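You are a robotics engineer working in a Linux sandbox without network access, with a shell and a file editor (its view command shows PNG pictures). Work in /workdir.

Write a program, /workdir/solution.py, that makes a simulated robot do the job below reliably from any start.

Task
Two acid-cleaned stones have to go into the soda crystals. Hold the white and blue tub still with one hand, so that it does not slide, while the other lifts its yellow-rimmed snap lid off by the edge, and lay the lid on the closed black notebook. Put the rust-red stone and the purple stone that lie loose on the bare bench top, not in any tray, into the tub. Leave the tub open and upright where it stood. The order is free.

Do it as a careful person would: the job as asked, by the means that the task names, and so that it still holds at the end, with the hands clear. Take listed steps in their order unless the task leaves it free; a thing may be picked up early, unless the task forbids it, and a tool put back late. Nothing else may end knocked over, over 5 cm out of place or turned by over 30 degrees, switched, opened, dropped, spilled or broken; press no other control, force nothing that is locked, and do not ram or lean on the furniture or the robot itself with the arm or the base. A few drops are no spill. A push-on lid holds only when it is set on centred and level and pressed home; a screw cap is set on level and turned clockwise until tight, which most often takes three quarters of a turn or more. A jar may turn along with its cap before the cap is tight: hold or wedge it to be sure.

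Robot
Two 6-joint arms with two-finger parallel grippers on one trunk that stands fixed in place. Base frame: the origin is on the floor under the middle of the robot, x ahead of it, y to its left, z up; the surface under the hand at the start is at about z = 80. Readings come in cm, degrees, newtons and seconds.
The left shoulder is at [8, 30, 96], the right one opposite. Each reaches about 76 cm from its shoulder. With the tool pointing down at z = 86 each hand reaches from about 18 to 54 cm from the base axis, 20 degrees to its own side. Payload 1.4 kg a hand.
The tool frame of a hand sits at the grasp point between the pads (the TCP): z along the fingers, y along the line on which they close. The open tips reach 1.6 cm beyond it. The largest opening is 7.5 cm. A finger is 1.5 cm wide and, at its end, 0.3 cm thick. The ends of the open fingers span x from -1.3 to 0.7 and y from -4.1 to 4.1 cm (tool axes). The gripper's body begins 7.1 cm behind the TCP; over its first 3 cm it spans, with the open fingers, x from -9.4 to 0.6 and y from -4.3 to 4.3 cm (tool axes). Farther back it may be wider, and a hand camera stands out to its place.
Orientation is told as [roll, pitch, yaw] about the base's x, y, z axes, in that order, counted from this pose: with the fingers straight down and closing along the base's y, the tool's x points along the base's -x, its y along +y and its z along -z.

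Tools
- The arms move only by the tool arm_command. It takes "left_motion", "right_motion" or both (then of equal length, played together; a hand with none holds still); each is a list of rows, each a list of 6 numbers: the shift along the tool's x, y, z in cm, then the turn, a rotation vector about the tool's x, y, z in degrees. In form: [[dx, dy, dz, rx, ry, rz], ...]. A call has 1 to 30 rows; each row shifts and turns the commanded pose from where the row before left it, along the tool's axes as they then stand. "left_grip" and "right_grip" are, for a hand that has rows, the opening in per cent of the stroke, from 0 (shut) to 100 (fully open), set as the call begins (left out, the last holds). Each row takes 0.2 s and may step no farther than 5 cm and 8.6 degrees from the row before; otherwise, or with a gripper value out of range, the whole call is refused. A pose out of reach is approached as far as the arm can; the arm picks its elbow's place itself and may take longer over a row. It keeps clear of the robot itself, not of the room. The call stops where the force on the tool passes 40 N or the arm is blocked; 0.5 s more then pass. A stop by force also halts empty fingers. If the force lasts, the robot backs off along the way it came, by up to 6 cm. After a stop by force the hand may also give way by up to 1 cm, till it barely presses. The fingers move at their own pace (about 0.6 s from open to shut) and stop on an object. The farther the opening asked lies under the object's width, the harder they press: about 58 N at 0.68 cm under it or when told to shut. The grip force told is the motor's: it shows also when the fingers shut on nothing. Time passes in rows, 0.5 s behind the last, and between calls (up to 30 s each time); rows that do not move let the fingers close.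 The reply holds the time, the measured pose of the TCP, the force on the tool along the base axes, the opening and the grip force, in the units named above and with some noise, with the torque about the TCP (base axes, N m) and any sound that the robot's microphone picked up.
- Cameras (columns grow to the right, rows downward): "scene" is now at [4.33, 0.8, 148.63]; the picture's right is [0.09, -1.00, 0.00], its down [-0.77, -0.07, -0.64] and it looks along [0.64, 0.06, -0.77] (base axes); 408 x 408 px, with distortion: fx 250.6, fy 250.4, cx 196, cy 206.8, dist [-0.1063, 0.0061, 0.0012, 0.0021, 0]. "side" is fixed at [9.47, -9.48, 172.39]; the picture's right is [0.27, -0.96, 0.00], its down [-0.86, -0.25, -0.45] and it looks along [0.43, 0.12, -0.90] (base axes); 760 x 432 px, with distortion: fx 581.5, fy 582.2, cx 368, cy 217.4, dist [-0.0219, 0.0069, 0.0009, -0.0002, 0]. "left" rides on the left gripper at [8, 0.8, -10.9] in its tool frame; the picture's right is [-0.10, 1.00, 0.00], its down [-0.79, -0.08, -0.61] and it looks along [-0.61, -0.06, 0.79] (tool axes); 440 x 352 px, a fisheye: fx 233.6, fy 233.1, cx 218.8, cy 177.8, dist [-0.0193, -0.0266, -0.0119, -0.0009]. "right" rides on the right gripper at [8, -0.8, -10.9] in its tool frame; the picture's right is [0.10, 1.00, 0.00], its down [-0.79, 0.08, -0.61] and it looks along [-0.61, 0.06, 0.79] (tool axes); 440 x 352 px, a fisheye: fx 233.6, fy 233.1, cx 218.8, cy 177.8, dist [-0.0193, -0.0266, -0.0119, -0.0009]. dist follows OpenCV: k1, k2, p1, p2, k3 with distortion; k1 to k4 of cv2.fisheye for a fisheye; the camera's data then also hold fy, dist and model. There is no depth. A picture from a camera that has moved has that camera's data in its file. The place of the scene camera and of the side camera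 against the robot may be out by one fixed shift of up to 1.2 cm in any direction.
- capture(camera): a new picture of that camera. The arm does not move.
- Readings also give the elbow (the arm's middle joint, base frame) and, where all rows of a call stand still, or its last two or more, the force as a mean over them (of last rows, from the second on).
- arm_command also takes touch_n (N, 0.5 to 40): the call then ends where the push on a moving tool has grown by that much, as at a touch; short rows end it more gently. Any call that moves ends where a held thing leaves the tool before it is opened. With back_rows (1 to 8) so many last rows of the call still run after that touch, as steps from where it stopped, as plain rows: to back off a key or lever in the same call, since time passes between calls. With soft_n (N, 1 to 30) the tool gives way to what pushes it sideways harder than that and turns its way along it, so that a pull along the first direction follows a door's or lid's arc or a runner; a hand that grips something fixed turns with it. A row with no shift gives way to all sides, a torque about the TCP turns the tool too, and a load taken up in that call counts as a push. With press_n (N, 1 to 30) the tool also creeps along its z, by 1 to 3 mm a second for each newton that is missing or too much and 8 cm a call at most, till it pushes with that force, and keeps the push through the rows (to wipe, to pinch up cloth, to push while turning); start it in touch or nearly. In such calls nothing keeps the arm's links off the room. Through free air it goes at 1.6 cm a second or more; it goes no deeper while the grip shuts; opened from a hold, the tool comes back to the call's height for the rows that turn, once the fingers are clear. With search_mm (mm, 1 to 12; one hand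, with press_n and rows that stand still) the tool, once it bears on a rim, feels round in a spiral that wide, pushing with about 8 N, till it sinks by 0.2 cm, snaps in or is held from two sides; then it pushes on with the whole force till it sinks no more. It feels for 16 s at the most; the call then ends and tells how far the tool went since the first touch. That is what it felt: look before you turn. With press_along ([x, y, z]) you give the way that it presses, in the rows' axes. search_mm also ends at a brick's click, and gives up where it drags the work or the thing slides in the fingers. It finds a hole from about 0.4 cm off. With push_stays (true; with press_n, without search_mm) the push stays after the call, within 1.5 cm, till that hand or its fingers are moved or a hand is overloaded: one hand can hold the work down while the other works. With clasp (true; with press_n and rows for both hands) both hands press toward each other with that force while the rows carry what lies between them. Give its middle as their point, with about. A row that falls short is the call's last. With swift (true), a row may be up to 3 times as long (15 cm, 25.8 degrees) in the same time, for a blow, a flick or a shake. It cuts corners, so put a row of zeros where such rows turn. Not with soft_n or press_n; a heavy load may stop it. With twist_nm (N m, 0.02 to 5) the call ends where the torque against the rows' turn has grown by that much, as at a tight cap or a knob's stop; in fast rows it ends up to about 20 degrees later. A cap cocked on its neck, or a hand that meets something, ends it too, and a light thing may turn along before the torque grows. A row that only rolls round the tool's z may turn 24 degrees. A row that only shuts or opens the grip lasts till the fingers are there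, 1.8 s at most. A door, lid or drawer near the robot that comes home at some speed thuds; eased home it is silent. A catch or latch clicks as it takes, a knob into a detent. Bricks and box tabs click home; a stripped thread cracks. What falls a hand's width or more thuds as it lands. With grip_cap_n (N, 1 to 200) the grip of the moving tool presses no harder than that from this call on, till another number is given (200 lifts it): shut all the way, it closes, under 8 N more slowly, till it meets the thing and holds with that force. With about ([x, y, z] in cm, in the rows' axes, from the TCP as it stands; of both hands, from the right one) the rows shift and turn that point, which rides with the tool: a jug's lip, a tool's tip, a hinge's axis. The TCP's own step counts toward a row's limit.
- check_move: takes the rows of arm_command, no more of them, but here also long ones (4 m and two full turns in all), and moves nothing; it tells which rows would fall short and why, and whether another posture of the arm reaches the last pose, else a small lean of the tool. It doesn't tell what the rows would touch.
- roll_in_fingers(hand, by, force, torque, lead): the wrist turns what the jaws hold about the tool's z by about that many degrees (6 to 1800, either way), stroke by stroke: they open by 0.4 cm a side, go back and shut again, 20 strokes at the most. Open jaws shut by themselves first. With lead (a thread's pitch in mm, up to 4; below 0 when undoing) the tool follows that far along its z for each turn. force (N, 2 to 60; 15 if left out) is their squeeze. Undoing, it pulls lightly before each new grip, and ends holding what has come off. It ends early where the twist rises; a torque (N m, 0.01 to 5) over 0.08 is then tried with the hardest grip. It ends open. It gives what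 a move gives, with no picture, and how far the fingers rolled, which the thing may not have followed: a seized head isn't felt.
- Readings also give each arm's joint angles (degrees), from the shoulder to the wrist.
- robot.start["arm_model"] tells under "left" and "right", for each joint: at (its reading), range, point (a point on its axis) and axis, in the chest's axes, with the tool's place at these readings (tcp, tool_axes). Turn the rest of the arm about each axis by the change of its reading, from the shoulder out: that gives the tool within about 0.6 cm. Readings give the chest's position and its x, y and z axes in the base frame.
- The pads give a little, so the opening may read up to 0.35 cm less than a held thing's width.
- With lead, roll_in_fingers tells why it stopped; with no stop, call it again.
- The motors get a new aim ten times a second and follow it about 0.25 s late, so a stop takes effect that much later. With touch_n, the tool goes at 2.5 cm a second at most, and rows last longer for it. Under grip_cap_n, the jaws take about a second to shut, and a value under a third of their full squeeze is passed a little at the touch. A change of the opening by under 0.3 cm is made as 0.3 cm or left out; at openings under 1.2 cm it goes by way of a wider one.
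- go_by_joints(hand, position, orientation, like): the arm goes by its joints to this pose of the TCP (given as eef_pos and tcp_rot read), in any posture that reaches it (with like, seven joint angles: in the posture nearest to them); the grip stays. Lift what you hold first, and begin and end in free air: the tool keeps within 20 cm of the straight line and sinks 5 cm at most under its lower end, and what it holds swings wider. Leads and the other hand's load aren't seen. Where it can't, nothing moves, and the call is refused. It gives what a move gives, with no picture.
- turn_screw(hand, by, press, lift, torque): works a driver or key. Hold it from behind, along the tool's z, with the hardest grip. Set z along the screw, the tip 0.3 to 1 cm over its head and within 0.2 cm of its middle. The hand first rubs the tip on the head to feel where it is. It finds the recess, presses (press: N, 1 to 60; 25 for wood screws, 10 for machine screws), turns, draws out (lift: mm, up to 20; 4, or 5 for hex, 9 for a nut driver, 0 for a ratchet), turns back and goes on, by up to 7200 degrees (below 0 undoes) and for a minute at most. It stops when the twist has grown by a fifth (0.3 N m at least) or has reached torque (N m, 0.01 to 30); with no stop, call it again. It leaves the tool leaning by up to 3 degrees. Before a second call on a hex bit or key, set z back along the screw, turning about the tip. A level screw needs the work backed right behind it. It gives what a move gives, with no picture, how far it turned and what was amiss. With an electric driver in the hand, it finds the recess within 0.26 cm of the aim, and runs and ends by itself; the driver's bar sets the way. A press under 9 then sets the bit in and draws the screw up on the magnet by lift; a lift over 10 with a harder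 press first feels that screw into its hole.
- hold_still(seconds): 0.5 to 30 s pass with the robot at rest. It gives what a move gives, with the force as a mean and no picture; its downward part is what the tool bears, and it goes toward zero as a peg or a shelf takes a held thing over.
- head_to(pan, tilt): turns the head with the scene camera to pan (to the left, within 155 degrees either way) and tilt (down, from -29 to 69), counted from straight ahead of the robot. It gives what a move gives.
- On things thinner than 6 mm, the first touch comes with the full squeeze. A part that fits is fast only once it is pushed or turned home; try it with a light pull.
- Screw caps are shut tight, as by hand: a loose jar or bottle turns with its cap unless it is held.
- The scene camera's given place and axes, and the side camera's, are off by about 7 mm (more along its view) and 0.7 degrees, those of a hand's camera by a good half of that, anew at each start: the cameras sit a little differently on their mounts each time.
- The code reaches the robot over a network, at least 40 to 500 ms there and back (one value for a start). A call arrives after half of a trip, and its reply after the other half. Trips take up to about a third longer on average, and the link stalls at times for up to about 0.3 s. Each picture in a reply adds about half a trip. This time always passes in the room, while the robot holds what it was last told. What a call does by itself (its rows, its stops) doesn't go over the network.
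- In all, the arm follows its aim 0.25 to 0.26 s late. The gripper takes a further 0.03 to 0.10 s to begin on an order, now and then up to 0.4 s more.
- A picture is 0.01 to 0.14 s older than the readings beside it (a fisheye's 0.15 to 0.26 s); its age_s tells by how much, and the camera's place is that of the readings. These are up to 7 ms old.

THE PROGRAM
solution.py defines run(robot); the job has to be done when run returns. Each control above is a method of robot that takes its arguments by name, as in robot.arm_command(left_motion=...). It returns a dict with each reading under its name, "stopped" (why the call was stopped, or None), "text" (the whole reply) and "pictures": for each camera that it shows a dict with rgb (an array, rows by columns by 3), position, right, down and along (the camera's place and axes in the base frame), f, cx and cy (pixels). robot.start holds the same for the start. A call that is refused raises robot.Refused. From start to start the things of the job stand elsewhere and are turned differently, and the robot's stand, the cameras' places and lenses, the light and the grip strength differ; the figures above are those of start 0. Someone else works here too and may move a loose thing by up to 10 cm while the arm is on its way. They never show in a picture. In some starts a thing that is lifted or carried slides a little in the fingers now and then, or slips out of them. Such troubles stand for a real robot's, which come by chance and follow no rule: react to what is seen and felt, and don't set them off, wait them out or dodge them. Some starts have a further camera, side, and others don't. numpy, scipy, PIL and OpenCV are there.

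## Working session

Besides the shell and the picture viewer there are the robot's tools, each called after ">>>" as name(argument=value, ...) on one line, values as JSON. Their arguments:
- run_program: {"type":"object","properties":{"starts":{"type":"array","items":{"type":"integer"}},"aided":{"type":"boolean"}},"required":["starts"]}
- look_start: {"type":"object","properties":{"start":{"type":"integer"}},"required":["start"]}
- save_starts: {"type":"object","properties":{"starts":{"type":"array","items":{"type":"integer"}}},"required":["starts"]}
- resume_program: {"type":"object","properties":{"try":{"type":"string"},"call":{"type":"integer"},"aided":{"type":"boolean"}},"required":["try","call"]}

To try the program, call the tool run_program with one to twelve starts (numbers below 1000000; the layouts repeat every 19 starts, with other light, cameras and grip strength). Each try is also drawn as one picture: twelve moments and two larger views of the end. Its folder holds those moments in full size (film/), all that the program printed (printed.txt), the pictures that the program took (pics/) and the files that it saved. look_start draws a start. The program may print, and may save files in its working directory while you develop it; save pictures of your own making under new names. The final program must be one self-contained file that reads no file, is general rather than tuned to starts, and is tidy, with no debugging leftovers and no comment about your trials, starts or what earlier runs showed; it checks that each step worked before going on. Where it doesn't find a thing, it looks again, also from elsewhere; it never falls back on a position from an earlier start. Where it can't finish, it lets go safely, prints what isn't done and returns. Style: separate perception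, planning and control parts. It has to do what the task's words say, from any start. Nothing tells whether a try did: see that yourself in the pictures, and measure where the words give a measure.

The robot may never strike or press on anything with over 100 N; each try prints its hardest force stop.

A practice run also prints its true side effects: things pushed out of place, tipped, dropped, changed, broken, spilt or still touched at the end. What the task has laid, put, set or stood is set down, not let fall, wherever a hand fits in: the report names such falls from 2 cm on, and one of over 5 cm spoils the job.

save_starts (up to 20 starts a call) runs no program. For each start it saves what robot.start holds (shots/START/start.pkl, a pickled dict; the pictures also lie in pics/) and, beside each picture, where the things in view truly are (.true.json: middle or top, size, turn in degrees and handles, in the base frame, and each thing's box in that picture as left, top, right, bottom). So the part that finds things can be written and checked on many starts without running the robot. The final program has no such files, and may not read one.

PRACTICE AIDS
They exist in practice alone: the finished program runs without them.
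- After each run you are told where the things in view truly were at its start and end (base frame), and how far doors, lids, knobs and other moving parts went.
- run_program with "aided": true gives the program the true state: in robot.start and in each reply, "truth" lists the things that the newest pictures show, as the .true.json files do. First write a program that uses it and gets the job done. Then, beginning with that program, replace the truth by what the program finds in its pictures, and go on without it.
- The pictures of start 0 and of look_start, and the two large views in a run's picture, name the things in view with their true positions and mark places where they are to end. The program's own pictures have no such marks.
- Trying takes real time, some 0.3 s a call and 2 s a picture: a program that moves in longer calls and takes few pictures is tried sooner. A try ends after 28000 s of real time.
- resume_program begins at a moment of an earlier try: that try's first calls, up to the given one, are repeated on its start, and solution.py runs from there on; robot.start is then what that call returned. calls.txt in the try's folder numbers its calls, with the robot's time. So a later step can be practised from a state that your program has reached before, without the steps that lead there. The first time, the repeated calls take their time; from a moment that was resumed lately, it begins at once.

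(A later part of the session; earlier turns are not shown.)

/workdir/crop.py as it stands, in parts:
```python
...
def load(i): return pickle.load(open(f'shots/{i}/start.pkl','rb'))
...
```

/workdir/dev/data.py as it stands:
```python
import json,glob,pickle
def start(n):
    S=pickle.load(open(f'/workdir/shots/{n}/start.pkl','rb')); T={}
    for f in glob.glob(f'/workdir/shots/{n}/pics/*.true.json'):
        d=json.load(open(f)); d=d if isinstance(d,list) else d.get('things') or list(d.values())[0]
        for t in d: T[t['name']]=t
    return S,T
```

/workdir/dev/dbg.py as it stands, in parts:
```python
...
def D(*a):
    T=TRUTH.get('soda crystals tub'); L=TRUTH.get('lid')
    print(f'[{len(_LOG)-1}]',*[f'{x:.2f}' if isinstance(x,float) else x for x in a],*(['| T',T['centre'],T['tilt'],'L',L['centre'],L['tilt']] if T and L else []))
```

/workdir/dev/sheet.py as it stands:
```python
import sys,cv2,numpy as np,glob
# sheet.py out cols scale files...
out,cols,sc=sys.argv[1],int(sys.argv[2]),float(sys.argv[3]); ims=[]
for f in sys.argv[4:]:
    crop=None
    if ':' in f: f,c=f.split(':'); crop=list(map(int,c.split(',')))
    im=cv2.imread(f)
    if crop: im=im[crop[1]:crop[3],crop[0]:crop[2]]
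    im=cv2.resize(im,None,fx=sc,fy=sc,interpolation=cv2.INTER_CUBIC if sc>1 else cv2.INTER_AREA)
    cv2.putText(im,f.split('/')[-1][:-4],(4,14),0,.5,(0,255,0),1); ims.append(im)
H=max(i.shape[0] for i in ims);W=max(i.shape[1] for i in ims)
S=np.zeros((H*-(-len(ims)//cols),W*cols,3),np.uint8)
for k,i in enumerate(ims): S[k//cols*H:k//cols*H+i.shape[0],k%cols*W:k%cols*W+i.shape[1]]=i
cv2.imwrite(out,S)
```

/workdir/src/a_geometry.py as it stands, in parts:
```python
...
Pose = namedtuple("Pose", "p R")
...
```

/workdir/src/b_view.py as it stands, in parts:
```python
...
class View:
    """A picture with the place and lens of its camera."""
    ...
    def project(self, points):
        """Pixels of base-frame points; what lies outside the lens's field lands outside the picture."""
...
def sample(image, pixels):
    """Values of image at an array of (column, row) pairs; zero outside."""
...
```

>>> run_program(starts=[2,4,6,16], aided=true)

```text
start 2: the program ran to its end; ended at 35 s after 26 calls; force stops 0; side effects: none; picture: runs/032_start2/film.png
truly, at the start (base frame, cm): soda crystals tub middle [42.9, -0.4, 85.4], turned 160.0 degrees; field-found jasper middle [56.8, -21.0, 81.4], turned -24.0 degrees; field-found fluorite middle [57.6, 2.6, 81.4], turned 76.0 degrees; notebook middle [47.0, 30.0, 80.6], turned -90.0 degrees; red agate geode middle [66.5, 30.5, 81.9], turned -90.0 degrees; green stilbite note middle [66.2, 23.4, 80.8], its own corners [[64.0, 26.4, 80.8], [63.9, 20.6, 80.8], [69.1, 21.7, 80.8], [68.8, 25.5, 80.8]], 100% lying open; dark blue dyed geode half middle [66.1, 39.9, 81.7], turned -90.0 degrees; peach stilbite on basalt middle [66.8, 23.2, 82.0], turned -90.0 degrees; narrow geode half middle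 [67.6, 33.2, 81.7], turned -90.0 degrees; lid middle [42.9, -0.4, 90.6], turned 160.0 degrees; pink geodes note middle [67.5, 40.3, 80.8], its own corners [[64.6, 42.6, 80.8], [65.4, 37.7, 80.8], [69.7, 37.7, 80.8], [70.5, 42.6, 80.8]], 100% lying open; steel pin magnet middle [69.0, -24.0, 81.3], turned -90.0 degrees; green bismuth note middle [67.4, 17.0, 80.8], its own corners [[65.1, 19.3, 80.9], [64.6, 15.1, 80.8], [69.8, 14.3, 80.8], [69.6, 19.8, 80.8]], 100% lying open; nail brush middle [66.0, -46.0, 81.7], turned -80.0 degrees; teal dyed geode half middle [68.7, 42.2, 81.7], turned -90.0 degrees; bismuth crystal middle [67.2, 15.6, 81.6], turned -90.0 degrees
truly, at the end (base frame, cm): soda crystals tub middle [42.9, -0.4, 85.4], turned 160.0 degrees; field-found jasper middle [56.8, -21.0, 81.4], turned -24.0 degrees; field-found fluorite middle [57.6, 2.6, 81.4], turned 76.0 degrees; notebook middle [47.0, 30.0, 80.6], turned -90.0 degrees; dark blue dyed geode half middle [66.1, 39.9, 81.7], turned -90.0 degrees; red agate geode middle [66.5, 30.5, 81.9], turned -90.0 degrees; nail brush middle [66.0, -46.0, 81.7], turned -80.0 degrees; narrow geode half middle [67.6, 33.2, 81.7], turned -90.0 degrees; teal dyed geode half middle [68.7, 42.2, 81.7], turned -90.0 degrees; pink geodes note middle [67.5, 40.3, 80.8], its own corners [[64.6, 42.6, 80.8], [65.4, 37.7, 80.8], [69.7, 37.7, 80.8], [70.5, 42.6, 80.8]], 100% lying open; round desert rose middle [65.5, 51.0, 82.7], turned -90.0 degrees; small grey geode half middle [70.4, 36.9, 81.6], turned -90.0 degrees; peach stilbite on basalt middle [66.8, 23.2, 82.0], turned -90.0 degrees; green stilbite note middle [66.2, 23.4, 80.8], its own corners [[64.0, 26.4, 80.8], [63.9, 20.6, 80.8], [69.1, 21.7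, 80.8], [68.8, 25.5, 80.8]], 100% lying open; wide pink geode half middle [72.2, 33.1, 82.2], turned -90.0 degrees; gypsum fan middle [68.3, 49.5, 82.3], turned -90.0 degrees
[-1] [ 46.88  36.05 114.55] [ -8.6 -17.2 112.7   9.1  89.4  -0.4] | T [42.9, -0.4, 85.4] 0 L [42.9, -0.4, 90.6] 0
[0] [ 46.9  -35.7  114.72] [ -8.  -17.1 112.    9.8  89.8  -0.1] | T [42.9, -0.4, 85.4] 0 L [42.9, -0.4, 90.6] 0

start 4: the program ran to its end; ended at 37 s after 26 calls; force stops 0; side effects: none; picture: runs/032_start4/film.png
truly, at the start (base frame, cm): soda crystals tub middle [53.0, 16.8, 85.4], turned -8.0 degrees; field-found jasper middle [43.3, -9.4, 81.4], turned 131.0 degrees; field-found fluorite middle [64.4, -7.5, 81.4], turned -88.0 degrees; notebook middle [47.0, 35.0, 80.6], turned -90.0 degrees; lid middle [53.0, 16.8, 90.6], turned -8.0 degrees; microfibre cloth middle [48.1, -55.1, 80.3], its own corners [[31.5, -38.1, 80.3], [31.3, -70.5, 80.4], [63.6, -71.3, 80.3], [63.8, -39.0, 80.5]], 100% lying open; green stilbite note middle [66.2, 28.4, 80.8], its own corners [[64.0, 31.4, 80.8], [63.9, 25.6, 80.8], [69.1, 26.7, 80.8], [68.8, 30.5, 80.8]], 100% lying open; peach stilbite on basalt middle [66.8, 28.2, 82.0], turned -90.0 degrees; red agate geode middle [66.5, 35.5, 81.9], turned -90.0 degrees; small bismuth bar middle [65.3, 19.9, 81.2], turned -90.0 degrees; nail brush middle [66.0, -41.0, 81.7], turned -80.0 degrees; green bismuth note middle [67.4, 22.0, 80.8], its own corners [[65.1, 24.3, 80.9], [64.6, 20.1, 80.8], [69.8, 19.3, 80.8], [69.6, 24.8, 80.8]], 100% lying open; narrow geode half middle [67.6, 38.2, 81.7], turned -90.0 degrees; bismuth crystal middle [67.2, 20.6, 81.6], turned -90.0 degrees; dark blue dyed geode half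 middle [66.1, 44.9, 81.7], turned -90.0 degrees; steel pin magnet middle [69.0, -19.0, 81.3], turned -90.0 degrees
truly, at the end (base frame, cm): soda crystals tub middle [53.0, 16.8, 85.4], turned -8.0 degrees; field-found jasper middle [43.3, -9.4, 81.4], turned 131.0 degrees; field-found fluorite middle [64.4, -7.5, 81.4], turned -88.0 degrees; lid middle [53.0, 16.8, 90.6], turned -8.0 degrees; notebook middle [47.0, 35.0, 80.6], turned -90.0 degrees; nail brush middle [66.0, -41.0, 81.7], turned -80.0 degrees; microfibre cloth middle [48.1, -55.1, 80.3], its own corners [[31.5, -38.1, 80.3], [31.3, -70.5, 80.4], [63.6, -71.3, 80.3], [63.8, -39.0, 80.5]], 100% lying open; red agate geode middle [66.5, 35.5, 81.9], turned -90.0 degrees; narrow geode half middle [67.6, 38.2, 81.7], turned -90.0 degrees; dark blue dyed geode half middle [66.1, 44.9, 81.7], turned -90.0 degrees; peach stilbite on basalt middle [66.8, 28.2, 82.0], turned -90.0 degrees; green stilbite note middle [66.2, 28.4, 80.8], its own corners [[64.0, 31.4, 80.8], [63.9, 25.6, 80.8], [69.1, 26.7, 80.8], [68.8, 30.5, 80.8]], 100% lying open; pink geodes note middle [67.5, 45.3, 80.8], its own corners [[64.6, 47.6, 80.8], [65.4, 42.7, 80.8], [69.7, 42.7, 80.8], [70.5, 47.6, 80.8]], 100% lying open; teal dyed geode half middle [68.7, 47.2, 81.7], turned -90.0 degrees; small grey geode half middle [70.4, 41.9, 81.6], turned -90.0 degrees; wide pink geode half middle [72.2, 38.1, 82.2], turned -90.0 degrees
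[-1] [ 46.87  35.92 114.77] [ -8.4 -17.3 112.5   9.   89.5  -0.2] | T [53.0, 16.8, 85.4] 0 L [53.0, 16.8, 90.6] 0
[0] [ 46.9  -35.81 114.46] [ -8.3 -16.9 112.2   9.9  89.5  -0.3] | T [53.0, 16.8, 85.4] 0 L [53.0, 16.8, 90.6] 0

start 6: the program ran to its end; ended at 35 s after 26 calls; force stops 0; side effects: none; picture: runs/032_start6/film.png
truly, at the start (base frame, cm): soda crystals tub middle [64.0, 15.7, 85.4], turned 73.0 degrees; field-found jasper middle [58.4, 1.6, 81.4], turned 88.0 degrees; field-found fluorite middle [68.9, -12.8, 81.4], turned 9.0 degrees; notebook middle [57.0, 35.0, 80.6], turned -90.0 degrees; lid middle [64.0, 15.7, 90.6], turned 73.0 degrees; microfibre cloth middle [58.1, -55.1, 80.3], its own corners [[41.5, -38.1, 80.3], [41.3, -70.5, 80.4], [73.6, -71.3, 80.3], [73.8, -39.0, 80.5]], 100% lying open; green stilbite note middle [76.2, 28.4, 80.8], its own corners [[74.0, 31.4, 80.8], [73.9, 25.6, 80.8], [79.1, 26.7, 80.8], [78.8, 30.5, 80.8]], 100% lying open; small bismuth bar middle [75.3, 19.9, 81.2], turned -90.0 degrees; peach stilbite on basalt middle [76.8, 28.2, 82.0], turned -90.0 degrees; red agate geode middle [76.5, 35.5, 81.9], turned -90.0 degrees; nail brush middle [76.0, -41.0, 81.7], turned -80.0 degrees; green bismuth note middle [77.4, 22.0, 80.8], its own corners [[75.1, 24.3, 80.9], [74.6, 20.1, 80.8], [79.8, 19.3, 80.8], [79.6, 24.8, 80.8]], 100% lying open; narrow geode half middle [77.6, 38.2, 81.7], turned -90.0 degrees; bismuth crystal middle [77.2, 20.6, 81.6], turned -90.0 degrees; dark blue dyed geode half middle [76.1, 44.9, 81.7], turned -90.0 degrees; big amethyst cluster middle [76.2, 12.7, 82.9], turned -90.0 degrees
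truly, at the end (base frame, cm): soda crystals tub middle [64.0, 15.7, 85.4], turned 73.0 degrees; field-found jasper middle [58.4, 1.6, 81.4], turned 88.0 degrees; field-found fluorite middle [68.9, -12.8, 81.4], turned 9.0 degrees; notebook middle [57.0, 35.0, 80.6], turned -90.0 degrees; lid middle [64.0, 15.7, 90.6], turned 73.0 degrees; microfibre cloth middle [58.1, -55.1, 80.3], its own corners [[41.5, -38.1, 80.3], [41.3, -70.5, 80.4], [73.6, -71.3, 80.3], [73.8, -39.0, 80.5]], 100% lying open; red agate geode middle [76.5, 35.5, 81.9], turned -90.0 degrees; dark blue dyed geode half middle [76.1, 44.9, 81.7], turned -90.0 degrees; narrow geode half middle [77.6, 38.2, 81.7], turned -90.0 degrees; peach stilbite on basalt middle [76.8, 28.2, 82.0], turned -90.0 degrees; green stilbite note middle [76.2, 28.4, 80.8], its own corners [[74.0, 31.4, 80.8], [73.9, 25.6, 80.8], [79.1, 26.7, 80.8], [78.8, 30.5, 80.8]], 100% lying open; nail brush middle [76.0, -41.0, 81.7], turned -80.0 degrees; pink geodes note middle [77.5, 45.3, 80.8], its own corners [[74.6, 47.6, 80.8], [75.4, 42.7, 80.8], [79.7, 42.7, 80.8], [80.5, 47.6, 80.8]], 100% lying open; small bismuth bar middle [75.3, 19.9, 81.2], turned -90.0 degrees; teal dyed geode half middle [78.7, 47.2, 81.7], turned -90.0 degrees
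[-1] [ 46.96  36.05 114.41] [ -8.6 -16.9 112.7   8.8  89.4  -0.3] | T [64.0, 15.7, 85.4] 0 L [64.0, 15.7, 90.6] 0
[0] [ 46.97 -35.8  114.62] [ -8.3 -17.  112.4   9.2  89.5  -0.1] | T [64.0, 15.7, 85.4] 0 L [64.0, 15.7, 90.6] 0

start 16: the program ran to its end; ended at 39 s after 26 calls; force stops 0; side effects: none; picture: runs/032_start16/film.png
truly, at the start (base frame, cm): soda crystals tub middle [43.9, 0.2, 85.4], turned 39.0 degrees; field-found jasper middle [48.9, -12.2, 81.4], turned -157.0 degrees; field-found fluorite middle [62.3, -3.4, 81.4], turned 168.0 degrees; notebook middle [47.0, 30.0, 80.6], turned -90.0 degrees; red agate geode middle [66.5, 30.5, 81.9], turned -90.0 degrees; green stilbite note middle [66.2, 23.4, 80.8], its own corners [[64.0, 26.4, 80.8], [63.9, 20.6, 80.8], [69.1, 21.7, 80.8], [68.8, 25.5, 80.8]], 100% lying open; peach stilbite on basalt middle [66.8, 23.2, 82.0], turned -90.0 degrees; narrow geode half middle [67.6, 33.2, 81.7], turned -90.0 degrees; lid middle [43.9, 0.2, 90.6], turned 39.0 degrees; small bismuth bar middle [65.3, 14.9, 81.2], turned -90.0 degrees; pink geodes note middle [67.5, 40.3, 80.8], its own corners [[64.6, 42.6, 80.8], [65.4, 37.7, 80.8], [69.7, 37.7, 80.8], [70.5, 42.6, 80.8]], 100% lying open; steel pin magnet middle [69.0, -24.0, 81.3], turned -90.0 degrees; green bismuth note middle [67.4, 17.0, 80.8], its own corners [[65.1, 19.3, 80.9], [64.6, 15.1, 80.8], [69.8, 14.3, 80.8], [69.6, 19.8, 80.8]], 100% lying open; nail brush middle [66.0, -46.0, 81.7], turned -80.0 degrees; bismuth crystal middle [67.2, 15.6, 81.6], turned -90.0 degrees; microfibre cloth middle [48.1, -60.1, 80.3], its own corners [[31.5, -43.1, 80.3], [31.3, -75.5, 80.4], [63.6, -76.3, 80.3], [63.8, -44.0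, 80.5]], 100% lying open
truly, at the end (base frame, cm): soda crystals tub middle [43.9, 0.2, 85.4], turned 39.0 degrees; field-found jasper middle [48.9, -12.2, 81.4], turned -157.0 degrees; field-found fluorite middle [62.3, -3.4, 81.4], turned 168.0 degrees; notebook middle [47.0, 30.0, 80.6], turned -90.0 degrees; nail brush middle [66.0, -46.0, 81.7], turned -80.0 degrees; red agate geode middle [66.5, 30.5, 81.9], turned -90.0 degrees; narrow geode half middle [67.6, 33.2, 81.7], turned -90.0 degrees; steel pin magnet middle [69.0, -24.0, 81.3], turned -90.0 degrees; teal dyed geode half middle [68.7, 42.2, 81.7], turned -90.0 degrees; pink geodes note middle [67.5, 40.3, 80.8], its own corners [[64.6, 42.6, 80.8], [65.4, 37.7, 80.8], [69.7, 37.7, 80.8], [70.5, 42.6, 80.8]], 100% lying open; round desert rose middle [65.5, 51.0, 82.7], turned -90.0 degrees; peach stilbite on basalt middle [66.8, 23.2, 82.0], turned -90.0 degrees; small grey geode half middle [70.4, 36.9, 81.6], turned -90.0 degrees; microfibre cloth middle [48.1, -60.1, 80.3], its own corners [[31.5, -43.1, 80.3], [31.3, -75.5, 80.4], [63.6, -76.3, 80.3], [63.8, -44.0, 80.5]], 100% lying open; green stilbite note middle [66.2, 23.4, 80.8], its own corners [[64.0, 26.4, 80.8], [63.9, 20.6, 80.8], [69.1, 21.7, 80.8], [68.8, 25.5, 80.8]], 100% lying open; wide pink geode half middle [72.2, 33.1, 82.2], turned -90.0 degrees
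[-1] [ 46.85  35.98 114.29] [ -8.5 -17.1 112.9   9.1  89.4  -0.3] | T [43.9, 0.2, 85.4] 0 L [43.9, 0.2, 90.6] 0
[0] [ 47.04 -35.91 114.59] [ -8.2 -16.7 111.8   9.8  89.9  -0.3] | T [43.9, 0.2, 85.4] 0 L [43.9, 0.2, 90.6] 0
```

```bash
cd /workdir; A=(); for s in 2 6; do for f in $(ls runs/032_start$s/pics/*.png | grep -v /000_); do A+=($f); done; done; python3 dev/sheet.py v/a.png 4 0.9 "${A[@]:0:7}" "${A[@]:7:1}" "${A[@]:9:4}"; ls runs/032_start2
```

```text
calls.txt
cap000.pkl
cap001.pkl
cap002.pkl
cap003.pkl
cap004.pkl
cap005.pkl
cap006.pkl
film
film.png
pics
printed.txt
solution.py
```

View /workdir/v/a.png

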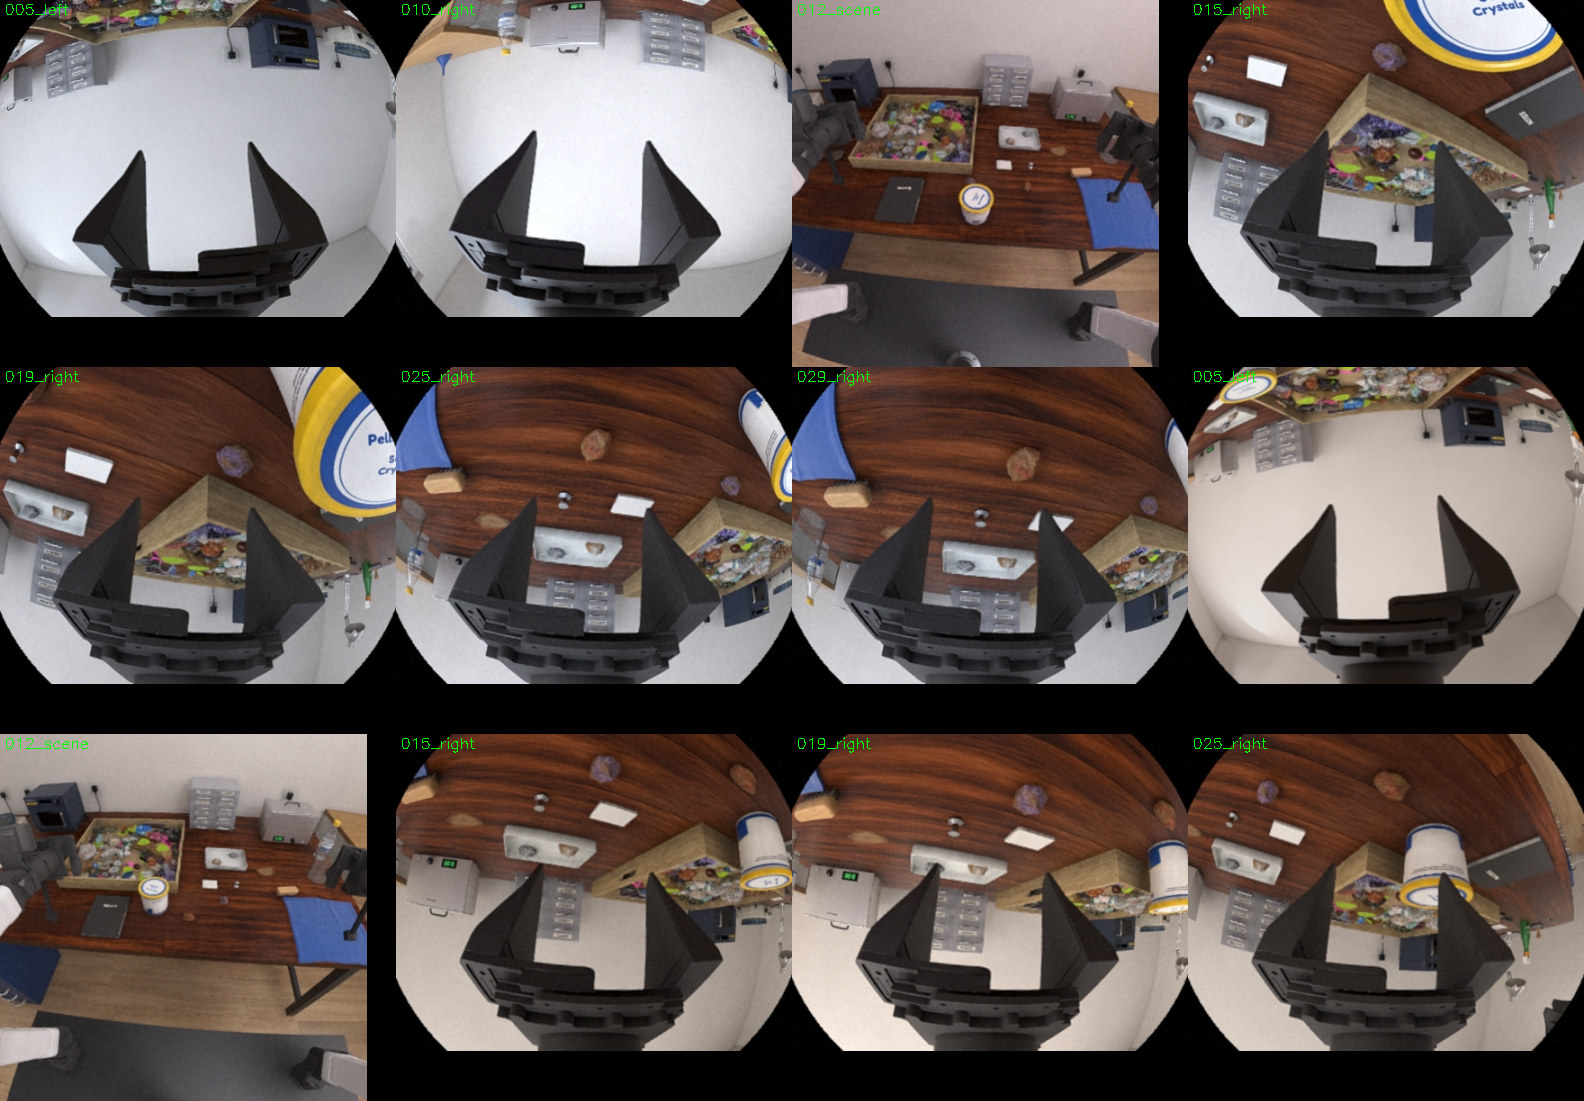

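```bash
cd /workdir/dev; cat > lib.py <<'E'
import glob,pickle,sys
for _f in sorted(glob.glob('/workdir/src/[a-z]_*.py')): exec(compile(open(_f).read(),_f,'exec'))
np.set_printoptions(precision=2,suppress=True,linewidth=200)
exec(open('/workdir/dev/data.py').read())
def cap(run,st,i): return pickle.load(open(f'/workdir/runs/{run}_start{st}/cap{i:03d}.pkl','rb'))
def rpose(r,h): return Pose(np.array(r[h+'_eef_pos']),Rotation.from_euler('xyz',r[h+'_tcp_rot'],degrees=True).as_matrix()@np.diag([-1.,1,-1]))
def u8(x): x=np.clip(x,0,255).astype(np.uint8); return cv2.cvtColor(x,cv2.COLOR_GRAY2BGR) if x.ndim==2 else x[...,::-1].copy()
def grid(ims,n):
    h=max(i.shape[0] for i in ims); w=max(i.shape[1] for i in ims)
    ims=[np.pad(i,((0,h-i.shape[0]),(0,w-i.shape[1]),(0,0))) for i in ims]; ims+=[ims[0]*0]*(-len(ims)%n)
    cv2.imwrite('/workdir/v/a.png',np.vstack([np.hstack(ims[i:i+n]) for i in range(0,len(ims),n)]))
E
cat > t8.py <<'E'
exec(open('lib.py').read())
out=[]
for st in (2,4,6,16):
  S,T=start(st)
  for i,n in ((4,'field-found fluorite'),(6,'field-found jasper')):
    C=cap('032',st,i); v=View(C['pic']); c=T[n]['centre']
    X,Y=np.meshgrid(c[0]+np.arange(12,-12,-.125),c[1]+np.arange(12,-12,-.125),indexing='ij')
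    im=sample(v.rgb,v.project(np.stack([X,Y,0*X+81.4],-1)))
    L=np.log(cv2.GaussianBlur(im,(0,0),1.5)+4); l=L.mean(2); a=L[...,1]-L[...,0]; b=L[...,2]-L[...,1]
    F=np.stack([l,a,b],-1); B=ndimage.median_filter(F,(1,121,1)); D=F-B
    print(st,n[12:],'bg',np.median(F.reshape(-1,3),0))
    out.append(np.vstack([u8(im*1.6),u8(128+D[...,0]*200),u8(128+D[...,1]*500),u8(128+D[...,2]*500),u8(128+(D[...,1]*.6-D[...,2])*800)]))
grid(out,8)
E
python3 t8.py
```

```text
2 fluorite bg [ 4.09 -0.43 -0.28]
2 jasper bg [ 3.96 -0.54 -0.29]
4 fluorite bg [ 4.02 -0.52 -0.29]
4 jasper bg [ 4.19 -0.36 -0.07]
6 fluorite bg [ 4.09 -0.54 -0.34]
6 jasper bg [ 3.86 -0.56 -0.35]
16 fluorite bg [ 4.09 -0.53 -0.35]
16 jasper bg [ 4.   -0.55 -0.32]
```

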